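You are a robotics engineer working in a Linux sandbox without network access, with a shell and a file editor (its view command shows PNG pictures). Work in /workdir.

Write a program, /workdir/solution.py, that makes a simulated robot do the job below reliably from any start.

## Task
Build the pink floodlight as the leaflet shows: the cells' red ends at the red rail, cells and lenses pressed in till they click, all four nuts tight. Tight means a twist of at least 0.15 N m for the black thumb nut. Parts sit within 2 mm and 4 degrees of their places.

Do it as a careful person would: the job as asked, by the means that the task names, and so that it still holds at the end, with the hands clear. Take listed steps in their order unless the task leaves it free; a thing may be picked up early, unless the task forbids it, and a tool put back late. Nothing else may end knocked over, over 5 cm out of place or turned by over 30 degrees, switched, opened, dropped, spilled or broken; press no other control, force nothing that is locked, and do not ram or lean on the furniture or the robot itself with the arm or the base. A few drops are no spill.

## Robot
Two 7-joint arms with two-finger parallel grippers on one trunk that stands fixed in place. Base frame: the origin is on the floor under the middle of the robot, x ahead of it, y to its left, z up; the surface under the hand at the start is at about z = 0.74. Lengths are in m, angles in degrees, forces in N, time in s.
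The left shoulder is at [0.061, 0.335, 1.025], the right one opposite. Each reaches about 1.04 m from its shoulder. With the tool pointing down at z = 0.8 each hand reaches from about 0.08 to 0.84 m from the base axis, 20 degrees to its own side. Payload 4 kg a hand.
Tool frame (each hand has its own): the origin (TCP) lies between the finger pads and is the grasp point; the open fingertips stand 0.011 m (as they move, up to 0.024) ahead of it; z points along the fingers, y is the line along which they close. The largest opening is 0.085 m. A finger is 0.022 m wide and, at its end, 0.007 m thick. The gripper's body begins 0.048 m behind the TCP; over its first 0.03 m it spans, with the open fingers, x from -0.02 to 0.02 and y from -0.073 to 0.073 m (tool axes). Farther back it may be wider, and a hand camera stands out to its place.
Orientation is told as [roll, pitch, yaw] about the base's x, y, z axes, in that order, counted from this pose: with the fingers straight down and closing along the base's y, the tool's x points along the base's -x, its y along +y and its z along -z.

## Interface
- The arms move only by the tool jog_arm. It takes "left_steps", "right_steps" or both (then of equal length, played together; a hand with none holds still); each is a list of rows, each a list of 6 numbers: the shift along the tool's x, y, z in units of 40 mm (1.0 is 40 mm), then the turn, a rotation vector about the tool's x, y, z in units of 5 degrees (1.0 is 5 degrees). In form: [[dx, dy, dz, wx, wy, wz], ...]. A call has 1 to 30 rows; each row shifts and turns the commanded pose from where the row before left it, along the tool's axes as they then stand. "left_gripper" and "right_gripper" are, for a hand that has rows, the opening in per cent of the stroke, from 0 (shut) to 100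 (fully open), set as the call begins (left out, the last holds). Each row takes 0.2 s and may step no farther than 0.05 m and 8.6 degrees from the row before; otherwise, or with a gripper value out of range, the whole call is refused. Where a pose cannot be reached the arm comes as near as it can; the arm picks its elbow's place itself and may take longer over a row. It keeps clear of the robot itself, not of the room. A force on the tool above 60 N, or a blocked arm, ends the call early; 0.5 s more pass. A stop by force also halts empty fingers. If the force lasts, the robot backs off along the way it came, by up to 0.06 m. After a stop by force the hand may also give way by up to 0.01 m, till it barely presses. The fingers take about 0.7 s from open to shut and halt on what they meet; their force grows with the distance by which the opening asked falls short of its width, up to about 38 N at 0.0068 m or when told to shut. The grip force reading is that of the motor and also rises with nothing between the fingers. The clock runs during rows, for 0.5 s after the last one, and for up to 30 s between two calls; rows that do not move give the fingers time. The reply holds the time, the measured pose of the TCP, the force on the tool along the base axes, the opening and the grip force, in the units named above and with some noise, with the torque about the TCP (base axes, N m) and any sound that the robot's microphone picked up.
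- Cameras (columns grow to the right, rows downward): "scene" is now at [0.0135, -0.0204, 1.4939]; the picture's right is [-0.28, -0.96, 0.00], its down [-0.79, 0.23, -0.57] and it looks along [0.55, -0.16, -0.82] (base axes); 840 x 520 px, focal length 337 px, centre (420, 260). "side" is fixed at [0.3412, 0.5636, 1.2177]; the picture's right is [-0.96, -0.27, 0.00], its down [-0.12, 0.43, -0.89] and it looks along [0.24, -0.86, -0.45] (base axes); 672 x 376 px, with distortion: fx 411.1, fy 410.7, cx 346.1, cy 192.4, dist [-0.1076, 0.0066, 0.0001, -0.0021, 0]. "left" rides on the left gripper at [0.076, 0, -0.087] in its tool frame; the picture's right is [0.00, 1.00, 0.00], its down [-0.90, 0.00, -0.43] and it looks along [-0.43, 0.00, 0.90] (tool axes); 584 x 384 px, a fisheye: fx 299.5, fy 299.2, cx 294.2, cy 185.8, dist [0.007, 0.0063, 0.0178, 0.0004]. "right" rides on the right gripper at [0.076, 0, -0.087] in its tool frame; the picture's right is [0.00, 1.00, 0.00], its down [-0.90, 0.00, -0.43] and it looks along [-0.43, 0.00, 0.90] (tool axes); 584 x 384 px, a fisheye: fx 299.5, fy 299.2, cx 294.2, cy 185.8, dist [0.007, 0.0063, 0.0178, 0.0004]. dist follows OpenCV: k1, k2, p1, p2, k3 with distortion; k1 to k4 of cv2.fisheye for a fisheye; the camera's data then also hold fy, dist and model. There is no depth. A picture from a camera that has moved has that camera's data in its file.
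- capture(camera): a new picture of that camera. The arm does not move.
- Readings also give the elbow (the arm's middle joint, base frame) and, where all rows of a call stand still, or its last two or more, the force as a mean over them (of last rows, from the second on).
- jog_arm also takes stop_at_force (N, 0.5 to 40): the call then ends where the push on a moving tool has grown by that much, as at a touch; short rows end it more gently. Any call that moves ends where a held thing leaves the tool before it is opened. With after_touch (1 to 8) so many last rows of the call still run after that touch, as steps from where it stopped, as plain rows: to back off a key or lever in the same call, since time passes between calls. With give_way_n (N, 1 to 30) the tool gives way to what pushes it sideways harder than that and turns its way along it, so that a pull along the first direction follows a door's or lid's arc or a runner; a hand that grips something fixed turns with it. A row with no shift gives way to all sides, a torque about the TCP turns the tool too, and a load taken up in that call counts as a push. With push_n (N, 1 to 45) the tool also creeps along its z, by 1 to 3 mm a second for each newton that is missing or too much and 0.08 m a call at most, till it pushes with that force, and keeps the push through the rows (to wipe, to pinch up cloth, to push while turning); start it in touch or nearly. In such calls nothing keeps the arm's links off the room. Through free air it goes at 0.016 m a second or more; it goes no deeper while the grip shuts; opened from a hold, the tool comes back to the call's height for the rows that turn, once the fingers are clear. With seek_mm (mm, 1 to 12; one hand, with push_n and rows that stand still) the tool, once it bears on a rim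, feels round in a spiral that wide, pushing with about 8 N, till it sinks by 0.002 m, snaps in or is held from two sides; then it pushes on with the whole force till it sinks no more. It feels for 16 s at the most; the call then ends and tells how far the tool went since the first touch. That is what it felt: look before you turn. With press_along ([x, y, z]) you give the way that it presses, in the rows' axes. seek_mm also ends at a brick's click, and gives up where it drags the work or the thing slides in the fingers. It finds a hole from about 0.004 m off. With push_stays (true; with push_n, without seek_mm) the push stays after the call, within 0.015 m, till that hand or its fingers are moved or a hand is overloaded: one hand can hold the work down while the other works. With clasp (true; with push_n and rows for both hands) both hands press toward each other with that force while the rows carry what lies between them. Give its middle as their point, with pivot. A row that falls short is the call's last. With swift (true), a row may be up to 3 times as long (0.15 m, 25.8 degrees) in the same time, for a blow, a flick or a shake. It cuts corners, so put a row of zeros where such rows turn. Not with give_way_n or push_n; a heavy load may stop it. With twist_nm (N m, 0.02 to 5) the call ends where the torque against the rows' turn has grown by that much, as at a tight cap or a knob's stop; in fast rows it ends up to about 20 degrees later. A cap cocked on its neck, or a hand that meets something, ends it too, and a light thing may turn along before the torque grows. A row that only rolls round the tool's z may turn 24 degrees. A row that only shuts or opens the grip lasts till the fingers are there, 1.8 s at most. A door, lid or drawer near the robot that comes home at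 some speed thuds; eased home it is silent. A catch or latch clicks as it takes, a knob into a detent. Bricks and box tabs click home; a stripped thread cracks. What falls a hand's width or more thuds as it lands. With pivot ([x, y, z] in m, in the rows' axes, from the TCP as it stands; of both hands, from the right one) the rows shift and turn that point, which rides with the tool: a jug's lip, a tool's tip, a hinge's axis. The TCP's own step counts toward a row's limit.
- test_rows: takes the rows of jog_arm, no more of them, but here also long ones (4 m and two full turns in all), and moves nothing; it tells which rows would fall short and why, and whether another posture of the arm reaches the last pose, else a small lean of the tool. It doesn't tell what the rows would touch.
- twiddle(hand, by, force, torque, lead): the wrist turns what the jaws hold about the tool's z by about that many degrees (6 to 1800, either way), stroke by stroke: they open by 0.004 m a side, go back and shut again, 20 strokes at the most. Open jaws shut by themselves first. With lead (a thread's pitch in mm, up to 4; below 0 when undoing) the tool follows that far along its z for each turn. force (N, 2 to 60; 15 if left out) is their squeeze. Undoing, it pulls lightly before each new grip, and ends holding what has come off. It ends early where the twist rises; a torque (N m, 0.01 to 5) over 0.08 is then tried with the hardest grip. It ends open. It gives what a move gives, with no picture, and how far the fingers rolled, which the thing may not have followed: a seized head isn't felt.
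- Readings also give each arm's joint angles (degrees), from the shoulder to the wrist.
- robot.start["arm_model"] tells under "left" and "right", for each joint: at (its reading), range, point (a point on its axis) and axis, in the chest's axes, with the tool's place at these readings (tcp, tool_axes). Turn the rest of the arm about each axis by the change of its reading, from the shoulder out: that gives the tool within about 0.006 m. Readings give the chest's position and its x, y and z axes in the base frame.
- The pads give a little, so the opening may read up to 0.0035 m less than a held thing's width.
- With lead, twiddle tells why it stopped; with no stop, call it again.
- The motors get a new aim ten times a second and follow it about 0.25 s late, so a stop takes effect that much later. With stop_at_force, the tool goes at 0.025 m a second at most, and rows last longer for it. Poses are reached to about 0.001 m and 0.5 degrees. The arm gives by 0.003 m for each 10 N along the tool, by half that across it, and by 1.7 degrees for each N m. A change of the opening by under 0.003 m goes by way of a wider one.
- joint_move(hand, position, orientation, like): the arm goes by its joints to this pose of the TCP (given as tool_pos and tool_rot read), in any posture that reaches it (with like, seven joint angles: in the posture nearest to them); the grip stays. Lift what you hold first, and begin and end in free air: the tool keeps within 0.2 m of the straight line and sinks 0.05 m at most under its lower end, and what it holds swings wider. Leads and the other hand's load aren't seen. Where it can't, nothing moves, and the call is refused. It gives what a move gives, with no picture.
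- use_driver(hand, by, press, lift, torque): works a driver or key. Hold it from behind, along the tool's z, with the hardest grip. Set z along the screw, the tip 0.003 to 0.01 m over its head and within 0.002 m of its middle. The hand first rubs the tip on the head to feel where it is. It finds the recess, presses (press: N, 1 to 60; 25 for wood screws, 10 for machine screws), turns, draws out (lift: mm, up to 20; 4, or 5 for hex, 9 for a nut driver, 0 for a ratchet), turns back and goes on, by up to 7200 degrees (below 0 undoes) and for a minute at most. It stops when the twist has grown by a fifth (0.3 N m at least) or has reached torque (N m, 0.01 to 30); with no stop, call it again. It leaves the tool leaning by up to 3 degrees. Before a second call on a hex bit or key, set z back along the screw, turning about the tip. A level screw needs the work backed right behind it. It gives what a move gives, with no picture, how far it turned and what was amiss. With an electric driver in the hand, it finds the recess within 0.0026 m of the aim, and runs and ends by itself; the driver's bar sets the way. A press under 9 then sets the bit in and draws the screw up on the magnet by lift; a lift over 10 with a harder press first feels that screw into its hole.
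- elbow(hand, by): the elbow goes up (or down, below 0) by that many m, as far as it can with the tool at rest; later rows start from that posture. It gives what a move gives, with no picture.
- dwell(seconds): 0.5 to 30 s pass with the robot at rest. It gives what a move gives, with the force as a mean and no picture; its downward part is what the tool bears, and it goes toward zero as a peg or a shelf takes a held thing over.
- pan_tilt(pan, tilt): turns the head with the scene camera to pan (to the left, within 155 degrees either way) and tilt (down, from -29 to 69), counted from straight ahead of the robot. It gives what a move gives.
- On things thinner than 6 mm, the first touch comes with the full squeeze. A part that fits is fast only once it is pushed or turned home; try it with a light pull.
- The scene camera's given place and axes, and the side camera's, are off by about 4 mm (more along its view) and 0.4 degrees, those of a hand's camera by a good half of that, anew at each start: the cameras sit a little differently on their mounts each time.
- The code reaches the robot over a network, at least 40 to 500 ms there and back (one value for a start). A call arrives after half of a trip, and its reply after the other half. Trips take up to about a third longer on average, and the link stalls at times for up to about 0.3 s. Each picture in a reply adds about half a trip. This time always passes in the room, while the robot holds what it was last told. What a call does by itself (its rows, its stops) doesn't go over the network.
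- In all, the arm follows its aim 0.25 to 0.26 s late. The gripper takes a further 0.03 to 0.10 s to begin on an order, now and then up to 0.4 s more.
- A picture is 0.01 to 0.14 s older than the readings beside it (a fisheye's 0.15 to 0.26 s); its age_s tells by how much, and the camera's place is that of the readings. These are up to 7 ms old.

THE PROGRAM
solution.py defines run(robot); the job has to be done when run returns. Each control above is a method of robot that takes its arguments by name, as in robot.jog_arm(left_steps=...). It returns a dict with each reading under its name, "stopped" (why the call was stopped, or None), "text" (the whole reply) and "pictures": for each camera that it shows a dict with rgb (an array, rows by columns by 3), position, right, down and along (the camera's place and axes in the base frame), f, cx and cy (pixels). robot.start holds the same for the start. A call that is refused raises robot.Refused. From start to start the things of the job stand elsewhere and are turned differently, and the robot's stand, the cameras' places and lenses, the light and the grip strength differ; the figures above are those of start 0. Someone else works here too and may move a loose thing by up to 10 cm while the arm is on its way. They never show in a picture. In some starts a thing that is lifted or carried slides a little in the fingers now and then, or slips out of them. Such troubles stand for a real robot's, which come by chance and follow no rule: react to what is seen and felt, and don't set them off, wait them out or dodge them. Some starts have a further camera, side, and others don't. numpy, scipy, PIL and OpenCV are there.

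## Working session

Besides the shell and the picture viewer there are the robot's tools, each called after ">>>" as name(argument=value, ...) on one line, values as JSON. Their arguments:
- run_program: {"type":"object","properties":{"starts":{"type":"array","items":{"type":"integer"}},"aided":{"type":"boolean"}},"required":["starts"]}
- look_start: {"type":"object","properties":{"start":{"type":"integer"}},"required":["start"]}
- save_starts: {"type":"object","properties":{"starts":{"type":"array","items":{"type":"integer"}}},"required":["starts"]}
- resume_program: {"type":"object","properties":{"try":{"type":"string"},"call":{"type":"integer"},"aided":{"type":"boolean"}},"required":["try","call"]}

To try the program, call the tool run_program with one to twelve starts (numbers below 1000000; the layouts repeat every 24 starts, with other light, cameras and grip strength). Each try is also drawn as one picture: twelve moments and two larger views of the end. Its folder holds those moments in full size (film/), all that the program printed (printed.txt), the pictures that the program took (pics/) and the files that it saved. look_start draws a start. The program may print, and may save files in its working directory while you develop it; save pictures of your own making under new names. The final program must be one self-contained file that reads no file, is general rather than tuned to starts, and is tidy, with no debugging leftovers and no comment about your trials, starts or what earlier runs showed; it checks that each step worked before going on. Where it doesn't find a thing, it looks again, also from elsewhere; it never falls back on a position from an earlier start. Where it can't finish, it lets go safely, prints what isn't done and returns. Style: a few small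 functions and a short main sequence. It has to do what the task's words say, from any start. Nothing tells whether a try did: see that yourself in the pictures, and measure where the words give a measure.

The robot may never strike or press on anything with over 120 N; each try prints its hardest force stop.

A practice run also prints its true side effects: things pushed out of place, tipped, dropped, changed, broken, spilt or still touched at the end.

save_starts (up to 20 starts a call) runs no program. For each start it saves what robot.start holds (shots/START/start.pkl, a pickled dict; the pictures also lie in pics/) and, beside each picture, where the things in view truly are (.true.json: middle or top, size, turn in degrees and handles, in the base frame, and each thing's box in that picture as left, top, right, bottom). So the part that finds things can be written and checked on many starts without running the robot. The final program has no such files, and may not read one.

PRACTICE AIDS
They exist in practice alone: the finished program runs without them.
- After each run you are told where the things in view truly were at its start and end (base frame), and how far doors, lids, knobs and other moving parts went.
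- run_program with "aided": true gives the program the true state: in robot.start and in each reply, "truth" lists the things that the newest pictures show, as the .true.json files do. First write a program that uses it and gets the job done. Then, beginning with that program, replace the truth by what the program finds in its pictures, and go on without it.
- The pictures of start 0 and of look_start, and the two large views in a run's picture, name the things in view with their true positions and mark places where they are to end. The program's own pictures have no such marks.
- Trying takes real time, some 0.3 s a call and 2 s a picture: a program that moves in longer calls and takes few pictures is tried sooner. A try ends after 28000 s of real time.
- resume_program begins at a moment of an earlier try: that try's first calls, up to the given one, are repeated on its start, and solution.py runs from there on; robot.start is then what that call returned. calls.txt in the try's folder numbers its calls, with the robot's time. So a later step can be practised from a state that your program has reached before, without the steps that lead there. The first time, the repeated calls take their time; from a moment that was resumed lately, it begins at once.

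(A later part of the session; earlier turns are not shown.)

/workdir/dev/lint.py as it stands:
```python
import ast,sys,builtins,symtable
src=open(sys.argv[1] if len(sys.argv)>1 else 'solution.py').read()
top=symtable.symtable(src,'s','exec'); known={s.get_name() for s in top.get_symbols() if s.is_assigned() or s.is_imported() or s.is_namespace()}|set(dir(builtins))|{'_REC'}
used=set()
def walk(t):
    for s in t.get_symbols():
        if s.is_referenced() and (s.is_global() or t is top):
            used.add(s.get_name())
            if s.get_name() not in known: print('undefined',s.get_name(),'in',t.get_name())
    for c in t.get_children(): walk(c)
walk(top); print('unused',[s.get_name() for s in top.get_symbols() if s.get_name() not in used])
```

```bash
cd /workdir && cat src/2_vision.py
```

```text
# ---------------------------------------------------------------- seeing

def camera_pose(picture):
    T = np.eye(4)
    T[:3] = np.column_stack([picture[key] for key in ('right', 'down', 'along', 'position')])
    return T


class View:
    """A picture, the pose of its camera and a mask of what is hidden in it."""

    def __init__(self, picture, camera, tool=None):
        self.rgb = np.asarray(picture['rgb'], np.float32)
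        self.camera, self.tool = camera, tool
        self.focal = np.array([picture['f'], picture.get('fy', picture['f'])])
        self.centre = np.array([picture['cx'], picture['cy']])
        self.fisheye = picture.get('model') == 'fisheye'
        self.dist = picture.get('dist', np.zeros(5))
        self.hidden = np.zeros(self.rgb.shape[:2], np.uint8)

    def pixels(self, points):
        local = (np.asarray(points) - self.camera[:3, 3]) @ self.camera[:3, :3]
        side, depth = norm(local[..., :2], axis=-1) + 1e-12, np.maximum(local[..., 2], 1e-3)
        if self.fisheye:
            r, terms = np.arctan2(side, depth), self.dist
        else:
            r, terms = side / depth, self.dist[:2]
        r = r * (1 + sum(k * r ** (2 * i + 2) for i, k in enumerate(terms)))
        return self.centre + self.focal * local[..., :2] * (r / side)[..., None]

    def flat(self, points):
        """Where a pinhole camera would show the points: straight edges stay straight."""
        local = (points - self.camera[:3, 3]) @ self.camera[:3, :3]
        return self.focal * local[:, :2] / np.maximum(local[:, 2:], 2e-3)

    def outline(self, body):
        """The corners on the outline of a convex body, points along it, and their tangents."""
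        order = cv2.convexHull(self.flat(body).astype(np.float32), returnPoints=False)[:, 0]
        corners = body[np.append(order, order[0])]
        run = np.r_[0, np.cumsum(norm(np.diff(self.pixels(corners), axis=0), axis=1) + 1e-6)]
        count = int(np.clip(run[-1] / 4, 20, 300))
        at = np.interp((np.arange(count) + 0.5) / count * run[-1], run, np.arange(len(run)))
        tangents = np.diff(corners, axis=0)[at.astype(int)]
        return corners, corners[at.astype(int)] + tangents * (at % 1)[:, None], tangents

    def hide(self, bodies):
        for body in bodies:
            polygon = self.pixels(self.outline(body)[1]).round().astype(np.int32)
            cv2.fillPoly(self.hidden, [polygon], 1)
            cv2.polylines(self.hidden, [polygon], True, 1, 5)

    def shows(self, pixels):
        pixels = np.float32(pixels).reshape(-1, pixels.shape[-2], 2)
        clear = np.pad(1 - self.hidden[3:-3, 3:-3], 3)
        return cv2.remap(clear, pixels, None, cv2.INTER_NEAREST).squeeze() > 0

    def from_above(self, middle, span, step):
        """The picture laid onto a level plane: its colours, places and what is in view."""
        x, y = [np.arange(-half, half, step) for half in np.broadcast_to(span, 2)]
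        places = np.stack(np.meshgrid(x, y, [0.0], indexing='ij'), -1)[:, :, 0] + middle
        pixels = np.float32(self.pixels(places))
        blur = max(0.3, 0.4 * step * self.focal[0] / norm(middle - self.camera[:3, 3]))
        rgb = cv2.remap(cv2.GaussianBlur(self.rgb, (0, 0), blur), pixels, None, cv2.INTER_LINEAR)
        return rgb, places, self.shows(pixels)


def contrasts(rgb):
    """Brightness and two colour differences, on a scale that the light's strength only shifts."""
    mix = [[0.33, 1.0, -0.6], [0.34, -1.0, -0.6], [0.33, 0.0, 1.2]]
    return np.float32(np.log(np.float32(rgb) + 20) @ mix)


def sketch(part, yaw, slant, step):
    """The part on the mat, as View.from_above shows it to a camera that looks along slant."""
    half = int((extent(part) + 7 * MM) / step)
    image = np.full((6 * half + 3, 6 * half + 3, 3), TONES['mat'][0], np.uint8)
    for shape in sorted(part.shapes, key=lambda shape: shape.layer):
        points = apply(pose(yaw=yaw), shape.points)
        level = points[:, :2] - (points[:, 2:] - part.top) * slant[:2] / slant[2]
        corners = np.int32((level[:, ::-1] / step * 3 + 3 * half + 1).round())
        cv2.fillConvexPoly(image, cv2.convexHull(corners), TONES[shape.tone][0])
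    return cv2.resize(image, (2 * half + 1,) * 2, interpolation=cv2.INTER_AREA)


def detect(view, part, place, span, least=0.45):
    """Rough poses of all that looks like the part within span of a place: [(score, pose)], best first."""
    size = extent(part)
    step = np.clip(size / 20, 1.2 * MM, 3 * MM)
    slant = place + part.top * UP - view.camera[:3, 3]
    rgb, places, seen = view.from_above(place + part.top * UP, np.add(span, size + 0.01), step)
    if not seen.any():
        return []
    rgb[~seen] = np.median(rgb[seen], axis=0)
    image, blur = contrasts(rgb), max(0.5, 0.8 * norm(slant) / view.focal[0] / step)
    yaws, scores = np.arange(0, max(part.period, 1), 6), []
    for yaw in yaws:
        model = contrasts(cv2.GaussianBlur(sketch(part, yaw, slant, step), (0, 0), blur))
        model -= model.mean(axis=(0, 1))
        strength = cv2.matchTemplate(image, model, cv2.TM_CCORR) / (model ** 2).sum()
        likeness = cv2.matchTemplate(image, model, cv2.TM_CCOEFF_NORMED)
        scores.append(np.pad(likeness * np.clip(2 * strength, 0, 1), len(model) // 2))
    best, turn, found = np.max(scores, axis=0), np.argmax(scores, axis=0), []
    best[(abs(places - place)[..., :2] > span).any(axis=-1)] = 0
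    while best.max() > least and len(found) < 12:
        at = np.unravel_index(best.argmax(), best.shape)
        found.append((best[at], pose(places[at] - part.top * UP, yaws[turn[at]])))
        best[norm(places - places[at], axis=-1) < max(0.018, 0.6 * size)] = 0
    return found


def inside(polygon, points, margin):
    """Which points lie in a closed convex polygon that is grown by margin."""
    sides = np.diff(polygon, axis=0)
    outward = sides[:, ::-1] * (1, -1) / (norm(sides, axis=1, keepdims=True) + 1e-9)
    return (((points[:, None] - polygon[:-1]) * outward).sum(axis=2) < margin).all(axis=1)


Edges = namedtuple('Edges', 'view tone points normals pixels sought')


def find_edges(view, part, T, reach):
    """Seeks the picture's edges within reach pixels of the outlines of the part at T."""
    outlines = [view.outline(apply(T, shape.points)) for shape in part.shapes]
    polygons = [view.flat(corners) for corners, _, _ in outlines]
    offsets, found = np.arange(-reach - 1.5, reach + 1.6, 0.2), []
    for shape, (_, points, tangents) in zip(part.shapes, outlines):
        if not shape.traced:
            continue
        pixels = view.pixels(points)
        keep = view.shows(pixels)
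        for other, polygon in zip(part.shapes, polygons):
            if other is not shape and other.layer >= shape.layer:
                keep &= ~inside(polygon, view.flat(points), 1.5)
        if not keep.any():
            continue
        points, pixels = points[keep], pixels[keep]
        normals = (view.pixels(points + 0.01 * tangents[keep]) - pixels)[:, ::-1] * (1, -1)
        normals /= norm(normals, axis=1, keepdims=True) + 1e-12
        across = np.float32(pixels[:, None] + normals[:, None] * offsets[:, None])
        profile = cv2.remap(view.rgb, across, None, cv2.INTER_CUBIC, borderMode=cv2.BORDER_REPLICATE)
        drop = -5 * ndimage.gaussian_filter1d(profile @ TONES[shape.tone][1], 3, order=1, mode='nearest')
        peaks = (drop == ndimage.maximum_filter1d(drop, 5)) & (abs(offsets) <= reach) & (drop > 2.5)
        merit = drop * peaks * view.shows(across) * np.exp(-0.5 * (offsets / reach) ** 2)
        hit = merit.max(axis=1) > 0
        found.append(Edges(view, shape.tone, apply(inv(T), points[hit]), normals[hit],
                           across[hit, merit.argmax(axis=1)[hit]], len(points)))
    return found


def misfit(edges, T):
    return ((edges.view.pixels(apply(T, edges.points)) - edges.pixels) * edges.normals).sum(axis=1)


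def agreement(found, T):
    """The share of the outlines at which the pictures show an edge; each tone counts alike."""
    shares = []
    for tone in {edges.tone for edges in found}:
        alike = [edges for edges in found if edges.tone == tone]
        met = sum((abs(misfit(edges, T)) < 1.0).sum() for edges in alike)
        shares.append(met / max(10, sum(edges.sought for edges in alike)))
    return np.mean(shares) if shares else 0.0


def fit(views, part, guess, doubt, reach=8, axes=None):
    """Fits the part's outlines to the views and returns its pose and their agreement.

    doubt tells how far the guess may be off along and about the given axes (mm, degrees).
    """
    axes = guess if axes is None else axes
    local, scale, x = inv(axes) @ guess, np.append(doubt, 0.3), np.zeros(7)

    def posed(x):
        return axes @ nudge(x * scale) @ local

    def errors(x):
        return np.concatenate([misfit(edges, posed(x)) for edges in found]) + x[6] * scale[6]

    for radius in (reach, max(2, 0.6 * reach), max(2, 0.3 * reach), 1.5):
        found = [edges for view in views for edges in find_edges(view, part, posed(x), radius)]
        if sum(len(edges.points) for edges in found) < 8:
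            return guess, 0.0
        now = errors(x)
        slopes = np.column_stack([(errors(x + 1e-3 * d) - now) / 1e-3 for d in np.eye(7)])
        change = np.zeros(7)
        for width in np.geomspace(radius, radius / 4, 8):
            weights = 1 / (1 + ((now + slopes @ change) / width) ** 2) / (0.1 + 0.003 * len(now))
            change = -np.linalg.solve(slopes.T * weights @ slopes + np.eye(7), slopes.T * weights @ now + x)
        x = x + change
    return posed(x), agreement(found, posed(x))


LYING = (5, 5, 0.1, 0.1, 0.1, 5)       # doubts for a part that lies flat
PROPPED = (5, 5, 4, 0, 6, 5)            # and for a cell, which may rest on the tray or lean on it


def measure(views, part, guess):
    return fit(views, part, guess, PROPPED if part is CELL else LYING)


def recognise(view, part, place, span):
    """The fitted poses of all parts of this kind that the view shows within span of a place."""
    fits, found = [measure([view], part, rough) for _, rough in detect(view, part, place, span)], []
    for T, quality in sorted(fits, key=lambda result: -result[1]):
        if quality > 0.6 and all(apart(T, other) > 0.017 for other in found):
            found.append(T)
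    return found


def clearance_map(view, middle, span, step, ignore=()):
    """For each place on the bench, the distance to the nearest thing that is not bare mat.

    ignore lists bodies that are taken to be bare mat.
    """
    rgb, places, seen = view.from_above(middle, span, step)
    image = contrasts(cv2.GaussianBlur(rgb, (0, 0), 0.8))
    greyish = seen & (norm(image[..., 1:] - contrasts(TONES['mat'][0])[1:], axis=-1) < 0.2)
    off = image - np.median(image[greyish if greyish.any() else seen], axis=0)
    bare = ~seen | (abs(off[..., 0]) < 0.33) & (norm(off[..., 1:], axis=-1) < 0.12)
    for body in ignore:
        polygon = view.flat(view.outline(body)[0])
        bare |= inside(polygon, view.flat(places.reshape(-1, 3)), 0).reshape(bare.shape)
    return places, ndimage.distance_transform_edt(np.pad(bare, 1))[1:-1, 1:-1] * step
```

```bash
cd /workdir && cat src/3_arm.py
```

```text
# ---------------------------------------------------------------- the arms

FINGERS_DOWN = np.diag([-1.0, 1, -1, 1])
MOUNT = np.array([[0, -0.9026, -0.4305, 0.076], [1, 0, 0, 0],
                  [0, -0.4305, 0.9026, -0.087], [0, 0, 0, 1]])
HAND_LENGTH, ARM_LENGTH = 0.3095, 0.726     # TCP to wrist; wrist to shoulder at the most
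WRIST_RANGE = 158                           # roll either way from its middle
WIDE = 0.085
ROW_UNITS = np.array([40, 40, 40, 5, 5, 5])     # mm and degrees
STILL = [[0.0] * 6]


def decompose(T):
    """A tool pose as its tilt from upright (a rotation vector) and its yaw."""
    tilt = unit(np.cross(-UP, T[:3, 2])) * np.radians(angle_between(-UP, T[:3, 2]))
    return tilt, heading(-turned(T, -tilt)[:3, 0])


def jog(rows, gap=None, **options):
    """Plays rows ({arm: rows}) together, with the fingers set to gap; tells if it was stopped."""
    count = max(map(len, rows.values()))
    for first in range(0, count, 30):
        for arm, own in rows.items():
            options[arm.name + '_steps'] = (own + STILL * (count - len(own)))[first:first + 30]
            if gap is not None:
                options[arm.name + '_gripper'] = float(min(100, 100 * gap / WIDE))
        reply = arm.robot.jog_arm(**options)
        for arm in rows:
            arm.follow(options, reply)
        if reply['stopped']:
            return True
    return False


class Arm:
    """One arm: tool is the measured pose of its hand, aim the commanded one."""

    def __init__(self, robot, name):
        self.robot, self.name = robot, name
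        self.side = 1 if name == 'left' else -1
        self.shoulder = np.array([0.0615, self.side * 0.3352, 1.025])
        self.mount = MOUNT
        self.load = 0.0             # the width of what the fingers hold
        self.clicks = 0             # parts heard to click in, less those heard to pop out
        self.read(robot.start)
        self.aim = self.tool

    def read(self, reply):
        roll, pitch, yaw = reply[self.name + '_tool_rot']
        self.tool = pose(reply[self.name + '_tool_pos'], yaw, pitch, roll) @ FINGERS_DOWN
        self.gap = reply[self.name + '_finger_gap']
        self.twist = reply[self.name + '_moment'][2]
        heard = str(reply.get('heard'))
        self.clicks += heard.count('snap') - heard.count('pop')

    def follow(self, call, reply):
        """Takes in the outcome of a jog."""
        self.read(reply)
        start = self.aim
        for row in call[self.name + '_steps']:
            self.aim = self.aim @ nudge(row * ROW_UNITS)
        if reply['stopped'] and 'stop_at_force' in call:
            way = unit((self.aim - start)[:3, 3])
            self.aim = pose(way * (way @ (self.tool - start)[:3, 3])) @ start
        elif reply['stopped']:
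            self.aim = self.tool
        elif 'twist_nm' in call:
            self.aim = above(self.aim, self.tool[2, 3])
        if self.load and (self.gap < self.load - 4 * MM or 'left the tool' in str(reply['stopped'])):
            self.load = 0.0
            raise Failed(f'a part slipped out of the {self.name} hand')

    def span(self, T):
        """From the shoulder to the wrist, with the tool at T."""
        return T[:3, 3] - HAND_LENGTH * T[:3, 2] - self.shoulder

    def roll(self, T):
        """The wrist's turn from the middle of its range, with the tool at T."""
        return wrap(decompose(T)[1] - heading(self.span(T)) - 180)

    def strain(self, T):
        """How awkward the pose is for this arm; infinite where it cannot get there."""
        length, roll = norm(self.span(T)), abs(self.roll(T))
        if length > ARM_LENGTH or roll > WRIST_RANGE:
            return np.inf
        return max(0, (length - 0.70) / 0.02) ** 2 + (roll / 140) ** 4 + roll / 900

    def facing(self, place, shift, roll=0.0, lean=0.0):
        """The tool pointed at a place and then shifted, leaning back as far as the reach asks."""
        bearing = heading(place - self.shoulder)
        hand = pose(yaw=180 + roll) @ FINGERS_DOWN @ pose(pitch=lean) @ pose(shift)
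        for back in range(0, 50, 5):
            T = pose(place, bearing, -back) @ hand
            if norm(self.span(T)) < ARM_LENGTH:
                return T
        raise Failed(f'the {self.name} hand cannot reach there')

    def path(self, T, goal, step):
        """Poses from T to the goal that turn the wrist the way round that it can go."""
        first, last = [np.r_[P[:3, 3], decompose(P)[0], heading(self.span(P)) + 180 + self.roll(P)]
                       for P in (T, goal)]
        way = last - first
        count = int(max(norm(way[:3]) / step, (np.degrees(norm(way[3:6])) + abs(way[6])) / 8.4)) + 1
        return [turned(pose(at[:3], at[6]) @ FINGERS_DOWN, at[3:6])
                for at in np.linspace(first, last, count + 1)[1:]]

    def rows(self, *goals, step=0.045):
        """Rows through the goals, rounded as the robot rounds them."""
        T, rows = self.aim, []
        for goal in goals:
            for ahead in self.path(T, goal, step):
                change = inv(T) @ ahead
                turn = Rotation.from_matrix(change[:3, :3]).as_rotvec(degrees=True)
                row = np.r_[(change[:3, 3] / MM).round(1), turn.round(2)]
                rows.append((row / ROW_UNITS).tolist())
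                T = T @ nudge(row)
        return rows

    def move(self, *goals, step=0.045, gap=None, **options):
        return jog({self: self.rows(*goals, step=step) + STILL}, gap, **options)

    def feel(self, goal, force, step=2.5 * MM):
        """Goes slowly, which also makes the arm exact, till it meets this force; tells if it did."""
        return self.move(goal, step=step, stop_at_force=force)

    def grip(self, gap):
        jog({self: STILL}, gap)

    def let_go(self, slack=8 * MM):
        self.load = 0.0
        self.grip(self.gap + slack)
        self.move(raised(self.aim, 0.015), step=6 * MM)
        self.rise()

    def rise(self):
        if self.aim[2, 3] < TRAVEL - 3 * MM:
            self.move(above(self.aim), step=0.025)

    def park(self):
        """Takes the hand out of the head camera's view and out of the other hand's way."""
        place = [0.40, self.side * 0.47, 1.0]
        if norm(self.tool[:3, 3] - place) > 0.01:
            self.read(self.robot.joint_move(hand=self.name, position=place, orientation=[0, 0, 180],
                                            like=[0, 20, 0, 90, 0, 70, 0]))
            self.aim = pose(place, 180) @ FINGERS_DOWN

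    def look(self):
        picture = self.robot.capture(camera=self.name)['pictures'][self.name]
        view = View(picture, self.tool @ self.mount, self.tool)
        view.hide([apply(self.tool, body) for body in gripper_bodies(self.gap)])
        return view

    def calibrate(self, place):
        """Finds how the camera sits on the hand, from several views of the lenses round a place."""
        lenses, sights = [], []
        for roll, lean, aside in ((-120, 0, 0.07), (-70, 22, -0.06), (-20, 0, 0.08),
                                  (20, 25, -0.08), (70, 22, 0.06), (120, 0, -0.07)):
            jog({self: self.rows(self.facing(place, (0, aside, -0.125), roll, lean)) + STILL * 5}, WIDE)
            view = self.look()
            for T in recognise(view, LENS, place, 0.11):
                top = apply(T, (0, 0, 17 * MM))
                if all(norm(top - lens) > 0.018 for lens in lenses):
                    lenses.append(top)
                sights.append((view, norm(top - lenses, axis=1).argmin(), view.pixels(top)))
        if len(sights) < len(lenses) + 4:
            raise Failed(f'the {self.name} camera sees too few lenses to be calibrated')

        def errors(x):
            tops = lenses + np.pad(x[6:].reshape(-1, 2), ((0, 0), (0, 1))) * MM
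            for view, _, _ in sights:
                view.camera = view.tool @ MOUNT @ nudge(x)
            misses = [(view.pixels(tops[i]) - pixel) / 0.4 for view, i, pixel in sights]
            return np.concatenate(misses + [x[:6] / (3, 3, 3, 0.3, 0.3, 0.3)])

        x = least_squares(errors, np.zeros(6 + 2 * len(lenses)), loss='soft_l1').x
        self.mount = MOUNT @ nudge(least_squares(errors, x, loss='cauchy', f_scale=2).x)


# ---------------------------------------------------------------- choosing a grip

SLACK = 12 * MM                 # how much wider than a part the fingers open to take it

# hold is the tool's pose in the part's frame; source and goal are poses of the part.
Plan = namedtuple('Plan', 'cost arm width hold source goal')


def alike(T, period):
    """The poses in which a part looks as it does at T."""
    return [T @ pose(yaw=yaw) for yaw in range(0, 360, period or 15)]


def grasps(part):
    """All ways to hold the part: (cost, width, tool pose in the part's frame)."""
    for (turn, width, cost), flip, lean in product(part.grips, (0, 180), range(-24, 31, 3)):
        sine, cosine = np.sin(np.radians(lean)), np.cos(np.radians(lean))
        back = tip_length(width) + (11 * abs(sine) - 5) * MM / cosine
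        upright = pose((part.floor + 5 * MM) * UP, turn + flip) @ FINGERS_DOWN
        yield cost + (lean / 10) ** 2, width, upright @ pose(pitch=lean) @ pose((0, 0, -back))


@lru_cache
def hand_points(gap):
    """Points spread over the gripper and its camera, in the tool frame."""
    bodies = gripper_bodies(gap) + [slab(24, 24, -115, -78, at=(80, 0))]
    pairs = np.vstack([(body[:, None] + body).reshape(-1, 3) / 2 for body in bodies])
    return np.unique(pairs.round(4), axis=0)


def crowding(points, case):
    """A cost that rises as the points come near the case."""
    local = abs(apply(inv(case), points)) / MM
    boxes = (local - (56, 76, 61), abs(local - (42, 86, 0)) - (9, 9, 70))
    distance = min(norm(np.maximum(box, 0), axis=1).min() for box in boxes)
    return max(0, 8 - distance) ** 2 / 2


def choose_grip(arms, part, source, goals, hindrance=lambda tool, width: 0):
    """The easiest way to bring the part from source to one of the goals, or None."""
    def easiest(poses, extra=lambda tool, width: 0):
        tools = [T @ hold for T in poses]
        costs = [arm.strain(above(tool)) for tool in tools]
        costs = [c + extra(tool, width) if c < least else c for c, tool in zip(costs, tools)]
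        return min(costs), poses[np.argmin(costs)]

    best, least, sources = None, np.inf, alike(source, part.period)
    for (cost, width, hold), arm in product(sorted(grasps(part), key=lambda way: way[0]), arms):
        leaving, goal = easiest(goals)
        if cost + leaving < least:
            taking, start = easiest(sources, hindrance)
            if cost + leaving + taking < least:
                least = cost + leaving + taking
                best = Plan(least, arm, width, hold, start, goal)
    return best
```

```bash
cd /workdir && cat src/4_job.py
```

```text
# ---------------------------------------------------------------- finding things

AREA = (0.19, 0.47)     # half sides of the stretch of bench on which the parts lie


class Bench:
    """The two arms and what is known about the work."""

    def __init__(self, robot):
        self.robot = robot
        self.arms = [Arm(robot, 'left'), Arm(robot, 'right')]
        self.middle = np.array([0.62, 0.0, BENCH])
        self.case = self.overview = None
        self.fitted = {name: [] for name in SEAT}
        self.tight = []

    def use(self, arm):
        """Parks every hand but this one."""
        for other in self.arms:
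            if other is not arm:
                other.rise()
                other.park()
        return arm

    def survey(self):
        self.use(None)
        picture = self.robot.capture(camera='scene')['pictures']['scene']
        self.overview = View(picture, camera_pose(picture))
        return self.overview

    def peer(self, place, distance, arm=None):
        """A view from about straight above a place, by the given hand or the nearer one."""
        arm = self.use(arm or min(self.arms, key=lambda arm: norm(place - arm.shoulder)))
        arm.move(arm.facing(place, (-0.01, 0, -distance), -heading(place - arm.shoulder), 15), gap=WIDE)
        return arm.look()

    def sightings(self, part):
        """Rough poses of the part: from the head first, then from the hands passing over the bench."""
        yield from detect(self.survey(), part, self.middle, AREA)
        for across, ahead in product((0.25, -0.25, 0.75, -0.75), (-0.5, 0.5)):
            place = self.middle + (ahead * AREA[0], across * AREA[1], 0)
            yield from detect(self.peer(place, 0.22), part, place, np.multiply(AREA, (0.55, 0.28)))

    def track(self, view, doubt=3.0):
        """Measures the case anew; tells whether the view shows it about where it was."""
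        T, quality = fit([view], assembly(self.fitted), self.case, (doubt, doubt, 0.1, 0.1, 0.1, doubt), 6)
        if quality > 0.5:
            self.case = pose(foot(T), heading(T[:3, 0]))
        return quality > 0.5

    def find_case(self, arm=None):
        """Looks for the case where it last was, then all over the bench."""
        if self.case is not None and self.track(self.peer(foot(self.case), 0.15, arm)):
            return
        case = assembly(self.fitted)
        for _, rough in chain([(0, self.case)] * (self.case is not None), self.sightings(case)):
            for self.case in recognise(self.peer(foot(rough), 0.2, arm), case, foot(rough), 0.05):
                if self.track(self.peer(foot(self.case), 0.15, arm)):
                    return
        raise Failed('the case was not found')

    def calibrate(self):
        lenses = [T[:3, 3] for _, T in islice(self.sightings(LENS), 4)]
        if not lenses:
            raise Failed('no lens was found')
        for arm in self.arms:
            self.use(arm).calibrate(np.median(lenses, axis=0))

    def free_places(self, radius, ignore=()):
        """Places with bare mat all round, those that both hands reach well first."""
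        places, room = clearance_map(self.overview, self.middle, (0.2, 0.45), 3 * MM, ignore)
        places = places[::5, ::5][room[::5, ::5] > radius]
        return sorted(places, key=lambda place: max(norm(place - arm.shoulder) for arm in self.arms))


def examine(bench, plan, part):
    """Measures the part from two sides, trying others where it gleams: its pose and views, or None."""
    arm, T, views = bench.use(plan.arm), plan.source, []
    tool = plan.source @ plan.hold
    inward = -unit(arm.span(tool))
    aside = np.copysign(0.06, inward @ tool[:3, 1]) * tool[:3, 1]
    for shift in (aside + 0.012 * inward, np.zeros(3), -0.05 * tool[:3, 0], -aside):
        arm.move(above(pose(foot(T) - foot(plan.source) + shift) @ tool), gap=WIDE)
        view = arm.look()
        found = recognise(view, part, foot(T), 0.015 if views else 0.04)
        if found:
            T = min(found, key=lambda other: apart(other, T))
            views.append(view)
        elif not detect(view, part, foot(T), 0.04, 0.3):
            return None
        if len(views) == 2:
            T, quality = measure(views, part, T)
            return (T, views) if quality > 0.55 else None
    return None


# ---------------------------------------------------------------- moving parts

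def plan_move(bench, part, T, goals, view=None):
    """Plans the way to a goal or, where no grip serves both ends, to a better place on the mat."""
    if view is not None and not part.period:
        own = apply(T, drum(15, 0, 19))
        places, room = clearance_map(view, foot(T), 0.06, 1.5 * MM, [own])

    def hindrance(tool, width):
        cost = crowding(apply(tool, hand_points(width + SLACK)), bench.case)
        if view is not None and not part.period:
            tips = apply(tool, slab(8, (width + SLACK) / 2 / MM + 4, 20, 20))
            cells = ((tips - places[0, 0])[:, :2] / (1.5 * MM)).astype(int)
            cost += max(0, 10 - room[tuple(cells.T)].min() / MM) ** 2 / 10
        return cost

    plan = choose_grip(bench.arms, part, T, goals, hindrance)
    if plan and plan.cost < 7:
        return plan
    for place in bench.free_places(extent(part) + 0.012, [apply(T, outgrown(part))])[:12]:
        stops = [S for S in alike(pose(place), 30) if angle_between(S[:3, 0], bench.case[:3, 0]) < 65]
        first = choose_grip(bench.arms, part, T, stops, hindrance)
        second = first and choose_grip(bench.arms, part, first.goal, goals)
        if second and (not plan or second.cost + 3 < plan.cost):
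            return first
    return plan


def take(bench, plan, part, views):
    """Grips the part after a last look at it; returns its pose in the tool's frame."""
    arm, tool = bench.use(plan.arm), plan.source @ plan.hold
    arm.move(above(tool), raised(tool, 0.025), gap=plan.width + SLACK)
    view = arm.look()
    T, _ = measure(views + [view], part, plan.source)
    if agreement(find_edges(view, part, T, 1.5), T) < 0.3:
        raise Failed(f'the {part.name} is no longer where it was')
    tool = T @ plan.hold
    arm.move(raised(tool, 0.021), step=3 * MM)
    arm.feel(tool, 5, 3 * MM)
    if arm.tool[2, 3] > tool[2, 3] + 4 * MM:
        raise Failed(f'a finger met something beside the {part.name}')
    held = inv(plan.hold)
    held[:3, 3] = (inv(arm.tool) @ T)[:3, 3] * (1, 0, 1)
    arm.grip(0)
    if abs(arm.gap - plan.width) > 3.5 * MM:
        arm.let_go()
        raise Failed(f'the fingers missed the {part.name}')
    arm.load = arm.gap
    return held


def fetch(bench, part, goals):
    """Finds a loose part of this kind and grips it; returns the plan and its pose in the hand."""
    for _, rough in bench.sightings(part):
        if (abs((inv(bench.case) @ rough)[:2, 3]) < (0.06, 0.095)).all():
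            continue
        plan = plan_move(bench, part, rough, goals)
        seen = plan and examine(bench, plan, part)
        plan = seen and plan_move(bench, part, seen[0], goals, seen[1][-1])
        if plan:
            return plan, take(bench, plan, part, seen[1])
    raise Failed(f'no {part.name} was found within reach')


def carry(bench, arm, part, held, goal):
    """Carries the part low over the mat, and lifts it higher only where the case is near."""
    body = np.vstack([hand_points(round(arm.gap, 3)), apply(held, outgrown(part, 12))])
    low, tool = raised(arm.aim, 0.04), goal @ inv(held)
    way = [low] + arm.path(low, above(tool, low[2, 3]), 0.01)
    clear = list(takewhile(lambda T: not crowding(apply(T, body), bench.case), way))
    if len(clear) == len(way):
        arm.move(low, way[-1], step=0.025)
    else:
        last = (clear or way[:1])[-1]
        arm.move(low, last, above(last), above(tool), step=0.025)


def regard(bench, arm, part, held):
    """Looks at the part in the fingers and at the case; returns the part's pose in the hand."""
    view, T = arm.look(), arm.tool @ held
    axes = pose(T[:3, 3] - arm.tool[:3, 3]) @ arm.tool
    kept = fit([view], part, T, (2, 0.3, 0.2, 0.2, 0.3, 0.5), 8, axes)
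    slid = fit([view], part, T, (4, 0.3, 4, 0.2, 8, 0.5), 14, axes)
    T = slid[0] if slid[1] > kept[1] + 0.15 else kept[0]
    view.hide([apply(T, outgrown(part, 1))])
    if extent(part) < 0.05 and not bench.track(view):
        raise Failed('the case is not where it was')
    return inv(arm.tool) @ T


def lower(arm, part, tool):
    """Lowers the part till it bears and presses till it clicks; tells whether it came home."""
    clicks = arm.clicks
    touched = arm.feel(raised(tool, -5 * MM), 4)
    if not part.press:
        return touched and abs(arm.tool[2, 3] - tool[2, 3]) < 1.8 * MM
    for force in (part.press, 1.7 * part.press):
        if arm.clicks == clicks and arm.tool[2, 3] < tool[2, 3] + part.entry - 4 * MM:
            arm.feel(raised(arm.aim, -25 * MM), force)
    if arm.clicks > clicks and apart(arm.tool, tool) > 2 * MM:
        arm.move(pose((foot(tool) - foot(arm.tool)) / 2) @ arm.aim, step=2 * MM)
    return arm.clicks > clicks


def insert(bench, plan, part, held):
    arm, seat = plan.arm, inv(bench.case) @ plan.goal
    held = regard(bench, arm, part, held)
    for dx, dy in ((0, 0), (0, 0), (-1, 0), (1, 0), (0, 1), (0, -1)):
        arm.move(raised(bench.case @ seat @ inv(held), part.entry + 0.012), step=0.025)
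        held = regard(bench, arm, part, held)
        tool = bench.case @ pose((dx * MM, dy * MM, 0)) @ seat @ inv(held)
        arm.move(raised(tool, part.entry + 6 * MM), step=2.5 * MM)
        if lower(arm, part, tool):
            return arm.let_go(3.4 * MM if part.press else 8 * MM)
    raise Failed(f'the {part.name} does not go into its place')


def set_down(arm, tool):
    arm.move(raised(tool, 0.025), step=0.025)
    arm.feel(raised(tool, -3 * MM), 4)
    arm.let_go()


def confirm(bench, arm, part, at):
    """Looks into the case, from other sides too if need be, to see the part at its place."""
    bench.fitted[part.name].append(at)
    for shift in ((0, 0, 0), (-0.03, 0.05, 0), (-0.03, -0.05, 0)):
        view = bench.peer(foot(bench.case) + shift, 0.14, arm)
        if bench.track(view):
            seat = bench.case @ seat_of(part, at)
            T, quality = fit([view], part, seat, LYING, 5)
            if quality > 0.5 and apart(T, seat) < 2 * MM:
                return
    print(f'the {part.name} is not seen at its place')


def ways_in(part, at):
    """The poses at its place in which a part leaves room for the fingers, in the case's frame."""
    if part is CELL:
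        return [seat_of(part, at) @ pose(9 * MM * UP, roll=6 * np.sign(at[1])) @ pose(-9 * MM * UP)]
    return alike(seat_of(part, at), 15 if part is NUT else 180)


def install(bench, part, at):
    """Brings one part to its place in the case."""
    for _ in range(5):
        plan = None
        try:
            goals = [bench.case @ T for T in ways_in(part, at)]
            plan, held = fetch(bench, part, goals)
            carry(bench, plan.arm, part, held, plan.goal)
            if apart(plan.goal, goals[0]) > MM:
                set_down(plan.arm, plan.goal @ inv(held))
                continue
            insert(bench, plan, part, held)
            return confirm(bench, plan.arm, part, at)
        except Failed as trouble:
            print(f'{trouble}; trying again')
            if plan and plan.arm.load:
                plan.arm.move(above(plan.arm.aim), above(plan.source @ plan.hold), step=0.025)
                set_down(plan.arm, plan.source @ plan.hold)
            bench.use(None)
            bench.find_case()
    raise Failed(f'a {part.name} could not be fitted')


# ---------------------------------------------------------------- the nuts

FLAT = 45               # a nut's flats repeat after this turn
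STROKE = 7 * FLAT


def stud(case, at):
    return (case @ seat_of(NUT, at))[:3, 3]


def nearer_pose(bench):
    """The nearest free pose of the case in which each hand stands upright over its two studs."""
    def reached(case):
        return all(norm(bench.arms[at[1] < 0].span(above(pose(stud(case, at)) @ FINGERS_DOWN)))
                   < ARM_LENGTH - 0.012 for at in STUDS)

    def cost(case):
        rim = apply(case, slab(58, 100, 0, 0, 20))
        cells = np.clip(((rim - places[0, 0])[:, :2] / (3 * MM)).astype(int), 0, len(room) - 1)
        return (apart(case, bench.case) + angle_between(case[:3, 0], bench.case[:3, 0]) * MM
                + 5 * max(0, 0.025 - room[tuple(cells.T)].min()))

    own = apply(bench.case, slab(75, 115, 0, 90))
    places, room = clearance_map(bench.survey(), foot(bench.case), 0.3, 3 * MM, [own])
    cases = [pose((dx * MM, dy * MM, 0)) @ bench.case @ pose(yaw=yaw)
             for dx, dy, yaw in product(range(0, -180, -10), range(-60, 61, 20), range(-20, 21, 5))]
    cases = list(filter(reached, cases))
    if not cases:
        raise Failed('the studs are out of reach')
    return min(cases, key=cost)


def slide_case(bench, goal):
    """Slides the case over the mat by the bar of its frame."""
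    for _ in range(3):
        if apart(bench.case, goal) < 6 * MM and angle_between(bench.case[:3, 0], goal[:3, 0]) < 3:
            return
        plan = choose_grip(bench.arms, FRAME._replace(period=360), bench.case @ seat_of(FRAME),
                           [goal @ seat_of(FRAME)])
        held = take(bench, plan, FRAME, [])
        plan.arm.move(plan.goal @ inv(held), step=5 * MM, stop_at_force=25)
        T = plan.arm.tool @ held
        bench.case = pose(foot(T), heading(T[:3, 0]))
        plan.arm.let_go()
        bench.find_case(plan.arm)
    raise Failed('the case does not slide')


def spin(angle, pitch=0.0, step=22.5):
    """Rows that roll the tool and follow a thread."""
    count = max(1, int(np.ceil(abs(angle) / step)))
    return [(np.array([0, 0, pitch / MM / 360, 0, 0, 1]) * angle / count / ROW_UNITS).tolist()] * count


def straddle(arm, place):
    """Sets the open fingers round a nut, with the wrist wound back; returns the tool's pose."""
    tool = arm.facing(place, (0, 0, -0.029), STROKE / 2)
    arm.move(raised(tool, 0.025), gap=0.036)
    if arm.feel(tool, 5):
        raise Failed('a finger met a nut')
    return tool


def tighten(arm):
    """Turns on slowly with the full grip; tells whether the nut withstands the twist, twice over."""
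    arm.grip(0)
    for _ in range(2):
        angle = min(80, arm.roll(arm.aim) + STROKE / 2)
        if angle < 5 or not jog({arm: spin(angle, step=4) + STILL}, twist_nm=0.25):
            return False
    return True


def screw_down(bench, studs):
    """Screws down two opposite nuts ({arm: stud}); each hand keeps the case still for the other."""
    tools = {arm: straddle(arm, stud(bench.case, at)) for arm, at in studs.items()}
    turns, loose = dict.fromkeys(studs, 0.0), list(studs)
    for _ in range(16):
        rolls = {arm: arm.roll(arm.aim) for arm in studs}
        strokes = {arm: spin((rolls[arm] + STROKE / 2 + 1) // FLAT * FLAT, THREAD_PITCH) for arm in loose}
        if jog({arm: STILL * 3 + strokes.get(arm, []) + STILL for arm in studs}, 0.0205, twist_nm=0.1):
            loose = [arm for arm in loose if not tighten(arm)]
        if not loose:
            break
        rows = {}
        for arm, tool in tools.items():
            turns[arm] += (rolls[arm] - arm.roll(arm.aim)) / 360
            place = tool[:3, 3] - min(turns[arm] * THREAD_PITCH, THREAD_LENGTH) * UP
            upright = pose(place, decompose(arm.aim)[1]) @ FINGERS_DOWN
            back = (STROKE / 2 + 1 - arm.roll(arm.aim)) // FLAT * FLAT
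            rows[arm] = STILL * 2 + arm.rows(upright) + spin(-back)
        jog(rows, 0.034)
    jog({arm: STILL for arm in studs}, 0.036)
    jog({arm: arm.rows(raised(arm.aim, 0.035), step=0.01) for arm in studs})
    print({arm.name: round(turns[arm] + (rolls[arm] - arm.roll(arm.aim)) / 360, 2) for arm in studs}, len(loose))


def fasten(bench):
    home = bench.case
    slide_case(bench, nearer_pose(bench))
    left, right = bench.arms
    for x, y in STUDS[1::2]:
        bench.find_case(left)
        screw_down(bench, {left: (x, y), right: (-x, -y)})
    bench.find_case()
    slide_case(bench, home)


def run(robot):
    bench = Bench(robot)
    bench.calibrate()
    bench.find_case()
    bench.middle = bench.case[:3, 3] - (0.1, 0, 0)
    for part, places in ((CELL, BAYS), (BOARD, MIDDLE), (LENS, SOCKETS), (FILTER, MIDDLE),
                         (FRAME, MIDDLE), (NUT, STUDS)):
        for at in places:
            install(bench, part, at)
    fasten(bench)
    bench.use(None)
```

```bash
cd /workdir && cat dev/rec.py && cat dev/x1.py && cat dev/tr.sh && cat dev/look.py && cat dev/load.py && dev/mk.sh dev/rec.py && python dev/lint.py; df -h /workdir | tail -1; du -sh runs
```

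```text
# ---- dev wrapper
import pickle as _pickle, time as _time, sys as _sys, traceback as _tb
_T = []
def _say(*a): _T.append('%3d ' % (len(_REC.log) - 1) + ' '.join(str(x) for x in a))
def _show(T): return '%.1f %.1f %.1f |' % tuple(T[:3, 3] * 1000) + ' %.1f %.1f %.1f' % tuple(Rotation.from_matrix(T[:3, :3]).as_euler('xyz', degrees=True))
_NAMES = {'case': 'floodlight case', 'board': 'lamp board', 'filter': 'pink filter', 'frame': 'front frame', 'cell': 'lithium cell', 'lens': 'lamp lens', 'nut': 'black thumb nut'}
def _true(part, T):
    l = [t for t in getattr(_REC, 'truth_', []) if t['name'] == _NAMES[part.name]]
    if not l: return ''
    t = min(l, key=lambda t: norm(T[:3, 3] - t['centre']))
    return 'TRUE %d %d %d y%d t%d' % (*np.round(np.array(t['centre'][:2] + t['foot_top_z'][:1]) * 1000), wrap(t['yaw'] + 90), t['tilt'])
class Recorder:
    truth_ = []
    def __init__(s, robot):
        s._r = robot; s.start = robot.start; s.Refused = robot.Refused; s.log = []; s.t0 = _time.time(); s.states = {}; s.bench = None
        s._add('start', {}, robot.start)
    def _add(s, name, kw, r):
        d = dict(r); d['pictures'] = {c: {k: v for k, v in p.items() if k != 'rgb'} for c, p in r.get('pictures', {}).items()}
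        d['real'] = _time.time() - s.t0
        s.log.append((name, dict(kw), d))
        if r.get('truth'): s.truth_ = r['truth']
        b = s.bench
        if b: s.states[len(s.log) - 1] = _pickle.dumps(dict(middle=b.middle, case=b.case, fitted=b.fitted, tight=b.tight, mounts=[a.mount for a in b.arms]))
        if name == 'jog_arm':
            extra = [l[:150] for l in r['text'].split('\n') if not l.startswith(('left_', 'right_', 'time', 'chest', 'head')) and 'joints allow' not in l and 'changed by' not in l and l.strip()]
            if extra or r['stopped'] or 'twist_nm' in kw or 'stop_at_force' in kw:
                for n in ('left', 'right'):
                    if n + '_steps' in kw: _say('    jog', n[0], 't', r['time'], {k: v for k, v in kw.items() if 'steps' not in k and 'gripper' not in k}, r[n + '_tool_pos'], r[n + '_tool_rot'], 'F', r[n + '_ft_force'], 'M', r[n + '_moment'][2], 'g', r[n + '_finger_gap'], 'STOP' if r['stopped'] else '', *extra)
    def __getattr__(s, name):
        def call(**kw):
            r = getattr(s._r, name)(**kw); s._add(name, kw, r); return r
        return call
def _after(owner, name, note):
    f = owner[name] if isinstance(owner, dict) else getattr(owner, name)
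    def g(*a, **k):
        r = f(*a, **k); who = _sys._getframe(1).f_code.co_name
        if who == 'measure': who = _sys._getframe(2).f_code.co_name
        try: note(r, who, *a, **k)
        except Exception as e: _say('HOOK', repr(e))
        return r
    owner.__setitem__(name, g) if isinstance(owner, dict) else setattr(owner, name, g)
_FITS = []
def _fit(r, who, views, part, guess, *a, **k):
    _FITS.append((len(_REC.log) - 1, who, tuple(part._replace(shapes=[tuple(s) for s in part.shapes])), guess, r))
    if who in ('recognise', '<listcomp>'): return
    _say('  fit', who, part.name, _show(r[0]), 'q %.2f' % r[1], 'd', ((r[0] - guess)[:3, 3] * 1000).round(1), _true(part, r[0]))
_after(globals(), 'fit', _fit)
_after(globals(), 'take', lambda r, who, bench, plan, part, *a: _say('TAKE', part.name, plan.arm.name, 'cost %.1f' % plan.cost, 'gap', plan.arm.gap, 'real %d' % (_time.time() - _REC.t0)))
_after(globals(), 'lower', lambda r, who, arm, part, tool: _say('  lower', r, '%.1f' % ((arm.tool - tool)[2, 3] * 1000)))
_after(Arm, 'calibrate', lambda r, who, arm, *a: _say('CAL', arm.name, _show(inv(MOUNT) @ arm.mount)))
_after(Bench, '__init__', lambda r, who, b, *a: setattr(_REC, 'bench', b))
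_print = print
def print(*a): _say('PRINT', *a); _print(len(_REC.log) - 1, *a)
def _restore(robot, run_dir, call):
    b = Bench(robot); st = _pickle.loads(_pickle.load(open(f'/workdir/{run_dir}/states.pkl', 'rb'))[call])
    for a, m in zip(b.arms, st.pop('mounts')): a.mount = m
    st.pop('origins', 0)
    b.__dict__.update(st); return b
_run = run
def run(robot):
    global _REC
    _REC = Recorder(robot)
    try: _run(_REC)
    except Exception: _say(_tb.format_exc()); print('CRASH', _tb.format_exc().strip().split('\n')[-1][:150])
    finally:
        _pickle.dump(_REC.log, open('log.pkl', 'wb')); _pickle.dump(_REC.states, open('states.pkl', 'wb')); _pickle.dump(_FITS, open('fits.pkl', 'wb')); open('trace.txt', 'w').write('\n'.join(_T) + '\n')
        _print('real', round(_time.time() - _REC.t0), 'cpu', round(_time.process_time()))


def run(robot):
    bench = _restore(robot, 'runs/017_start12', 569)
    fasten(bench)
    bench.use(None)
#!/bin/bash
# tr.sh run_start from to [grep]
n=${1%_*}; s=${1#*_}
awk -v a=$2 -v b=$3 '$1>=a && $1<=b' /workdir/runs/$(printf %03d $n)_start$s/trace.txt | grep -E "${4:-.}" | sed -E "s/\{'stop_at_force': ([0-9]+)\}/f\1/; s/ +/ /g; s/, /,/g; s/-0\.0 /0 /g; s/ 0\.0 / 0 /g; s/; the commanded pose is now the measured one//"
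"""look.py size cols run:call[:partname|:raw] ..."""
from ov import *
from load import *
import sys
ims=[];size=int(sys.argv[1]);cache={};sq=False
for a in sys.argv[3:]:
    run,call,*o=a.split(':')
    if run not in cache: cache[run]=load(run)[0],pickle.load(open(rundir(run)+'/fits.pkl','rb'))
    pics,fits=cache[run]; p=[p for p in pics if p['call']>=int(call)][0]; v=hand_view(p)
    items={f[2][0]:(Part(*f[2])._replace(shapes=[Shape(*s) for s in f[2][1]]),f[4][0]) for f in fits if f[0]==p['call'] and (not o or f[2][0]==o[0])}
    sq|=bool(o and items)
    ims.append(overlay(v,list(items.values()),3 if o and items else 2,'auto' if o and items else None,mask=o!=['raw']))
sheet(ims,'v/a.png',int(sys.argv[2]),(size,size if sq else size*384//584))
import glob,json,pickle,os,numpy as np
from PIL import Image
np.set_printoptions(precision=2,suppress=True,linewidth=200)
def rundir(n):
    n,_,s=str(n).partition('_'); return sorted(glob.glob(f'/workdir/runs/{int(n):03d}_start{s or "*"}'))[0]
class Pic(dict):
    def __missing__(s,k):
        if k=='rgb': return np.array(Image.open(s['file']).convert('RGB'))
        raise KeyError(k)
def load(n):
    """list of captured pictures with the last readings"""
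    d=rundir(n); log=pickle.load(open(d+'/log.pkl','rb'))
    st=pickle.load(open(d+'/states.pkl','rb')) if os.path.exists(d+'/states.pkl') else {}
    files=sorted([f for f in glob.glob(d+'/pics/*.png') if not os.path.basename(f).startswith('000_')],key=lambda f:int(os.path.basename(f).split('_')[0]))
    out=[];last=None
    for i,(name,kw,r) in enumerate(log):
        if 'left_tool_pos' in r: last=r
        if name!='start':
            for c,p in r['pictures'].items():
                p=Pic(p); p['cam']=c; p['read']=last; p['call']=i; p['truth']=r.get('truth'); out.append(p)
                if st: p['state']=pickle.loads(st[i]); p['mount']=pickle.loads(st[max(st)])['mounts'][c=='right']; p['origin']=pickle.loads(st[max(st)]).get('origins',[0,0])[c=='right']
    files=files[-len(out):] if out else []
    assert len(files)==len(out),(len(files),len(out))
    for p,f in zip(out,files):
        assert p['cam'] in f,(p['cam'],f)
        p['file']=f
    return out,log
unused ['_restore']
/dev/vda        252G  2.6G   79G   4% /
1.1G	runs
```

>>> run_program(starts=[3], aided=true)

```text
start 3: the program ran to its end; ended at 907 s after 494 calls; force stops 0; side effects: none; picture: runs/021_start3/film.png
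truly, at the start (base frame, m): floodlight case middle [0.719, -0.158, 0.775], turned -90.0 degrees; lamp board middle [0.572, -0.446, 0.748], turned 99.0 degrees; pink filter middle [0.769, -0.39, 0.746], turned 142.0 degrees; front frame middle [0.759, 0.067, 0.751], turned -90.0 degrees; lithium cell middle [0.517, 0.168, 0.749], turned 174.0 degrees; lithium cell middle [0.622, 0.149, 0.759], turned 110.0 degrees; lithium cell middle [0.606, 0.054, 0.755], turned 164.0 degrees; lamp lens middle [0.502, -0.203, 0.749], turned 40.0 degrees; lamp lens middle [0.51, -0.05, 0.749], turned 83.0 degrees; lamp lens middle [0.549, 0.006, 0.749], turned -73.0 degrees; lamp lens middle [0.625, -0.022, 0.749], turned -57.0 degrees; lamp lens middle [0.589, -0.062, 0.749], turned -61.0 degrees; lamp lens middle [0.55, -0.147, 0.749], turned -53.0 degrees; black thumb nut middle [0.55, -0.271, 0.748], turned -151.0 degrees; black thumb nut middle [0.515, -0.337, 0.748], turned 97.0 degrees; black thumb nut middle [0.585, -0.217, 0.748], turned -99.0 degrees
truly, at the end (base frame, m): floodlight case middle [0.718, -0.159, 0.775], turned -89.0 degrees; lamp board middle [0.718, -0.158, 0.776], turned -89.0 degrees; pink filter middle [0.718, -0.159, 0.796], turned -89.0 degrees; front frame middle [0.717, -0.158, 0.807], turned -89.0 degrees; lithium cell middle [0.718, -0.197, 0.757], turned -89.0 degrees; lithium cell middle [0.718, -0.159, 0.757], turned -89.0 degrees; lithium cell middle [0.717, -0.121, 0.757], turned -90.0 degrees; lamp lens middle [0.694, -0.199, 0.779], turned 32.0 degrees; lamp lens middle [0.742, -0.198, 0.779], turned 57.0 degrees; lamp lens middle [0.694, -0.159, 0.779], turned -106.0 degrees; lamp lens middle [0.742, -0.158, 0.779], turned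 -72.0 degrees; lamp lens middle [0.741, -0.118, 0.779], turned -140.0 degrees; lamp lens middle [0.693, -0.119, 0.779], turned -54.0 degrees; black thumb nut middle [0.758, -0.072, 0.809], turned 155.0 degrees; black thumb nut middle [0.675, -0.073, 0.809], turned 79.0 degrees; black thumb nut middle [0.761, -0.244, 0.809], turned -135.0 degrees
451 {'left': np.float64(6.06), 'right': np.float64(6.06)} 0
479 {'left': np.float64(6.07), 'right': np.float64(6.11)} 0
real 1968 cpu 32
```

```bash
cd /workdir; dev/tr.sh 21_3 0 430 'lower|TAKE|PRINT|pop|fit confirm' | cut -c1-170
```

```text
 45 TAKE cell right cost 1.3 gap 0.0181 real 152
 52 lower True 0.8
 57 fit confirm cell 718.5 -196.0 748.0 | 0 0 0.1 q 1.00 d [-0. 0.2 0. ] TRUE 718 -196 747 y0 t7
 68 TAKE cell right cost 1.2 gap 0.0182 real 221
 75 lower True 0.4
 80 fit confirm cell 719.1 -119.7 748.0 | 0 0 -0.8 q 1.00 d [0.1 0.3 0. ] TRUE 719 -120 748 y-1 t2
 91 TAKE cell left cost 0.3 gap 0.0183 real 287
108 TAKE cell right cost 0 gap 0.018 real 338
115 lower True 2.1
120 fit confirm cell 718.2 -157.4 748.0 | 0 0 0.2 q 0.94 d [0. 0.3 0. ] TRUE 718 -157 748 y0 t1
131 TAKE board right cost 0.3 gap 0.012 real 398
137 lower True 0.4
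142 fit confirm board 717.5 -157.9 768.0 | 0 0 0.3 q 0.95 d [-0. -0. 0.] TRUE 718 -158 768 y0 t0
153 TAKE lens right cost 0.1 gap 0.0222 real 457
159 lower True 0.5
164 fit confirm lens 741.8 -157.8 770.0 | 0 0.0 -0.3 q 1.00 d [-0.2 0.1 0. ] TRUE 742 -158 770 y17 t0
177 TAKE lens right cost 0.5 gap 0.0221 real 512
183 lower True 0.1
188 fit confirm lens 741.4 -117.6 770.0 | 0 0.0 1.9 q 0.96 d [-0.1 -0.1 0. ] TRUE 742 -117 770 y-51 t0
199 TAKE lens right cost 0.1 gap 0.0214 real 562
205 lower True 0.1
210 fit confirm lens 741.6 -197.3 770.0 | 0 0.0 -3.1 q 0.98 d [-0. -0. 0.] TRUE 742 -197 770 y147 t0
221 TAKE lens right cost 0 gap 0.0218 real 616
227 lower True 0.2
232 fit confirm lens 693.8 -157.0 770.0 | 0 0.0 2.9 q 0.96 d [0.1 0. 0. ] TRUE 694 -157 770 y-16 t0
243 TAKE lens right cost 0.5 gap 0.0216 real 670
249 lower True 0.1
254 fit confirm lens 694.0 -117.2 770.0 | 0 0.0 -0.3 q 0.98 d [ 0.1 -0.1 0. ] TRUE 694 -117 770 y35 t0
265 TAKE lens right cost 0.4 gap 0.0217 real 720
271 lower True 0.4
276 fit confirm lens 694.0 -196.5 770.0 | 0 0 6.5 q 0.58 d [-0.4 1.4 -0. ] TRUE 694 -197 770 y121 t0
287 TAKE filter right cost 0.6 gap 0.0061 real 770
293 lower True 0.7
298 fit confirm filter 718.4 -157.8 789.0 | 0 0.0 0.1 q 1.00 d [ 0.5 -0.1 0. ] TRUE 719 -158 789 y0 t0
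311 TAKE frame right cost 5.1 gap 0.0118 real 827
317 lower True 0.2
322 fit confirm frame 717.8 -157.3 796.0 | 0 0 0.0 q 1.00 d [0. 0. 0.] TRUE 718 -157 796 y0 t0
333 TAKE nut right cost 0.1 gap 0.0232 real 876
339 lower True -0.3
344 fit confirm nut 760.2 -243.6 807.0 | 0 0 -0.7 q 0.88 d [0.4 0.3 0. ] TRUE 760 -243 807 y-23 t0
355 TAKE nut right cost 1.1 gap 0.0235 real 926
361 lower True -0.0
366 fit confirm nut 759.7 -70.7 807.0 | 0 0 -0.6 q 0.83 d [0.1 0.5 0. ] TRUE 760 -71 807 y-95 t0
377 TAKE nut right cost 0 gap 0.0233 real 979
383 lower True -0.5
388 fit confirm nut 676.6 -243.5 807.0 | 0 0 -2.0 q 0.71 d [ 0.6 0.3 -0. ] TRUE 761 -243 807 y-23 t0
399 TAKE nut right cost 0 gap 0.0231 real 1029
405 lower True -0.0
410 fit confirm nut 676.5 -71.2 807.0 | 0 0 3.7 q 0.92 d [ 0.9 0.7 -0. ] TRUE 677 -71 807 y-172 t0
417 TAKE frame right cost 0 gap 0.0119 real 1076
```

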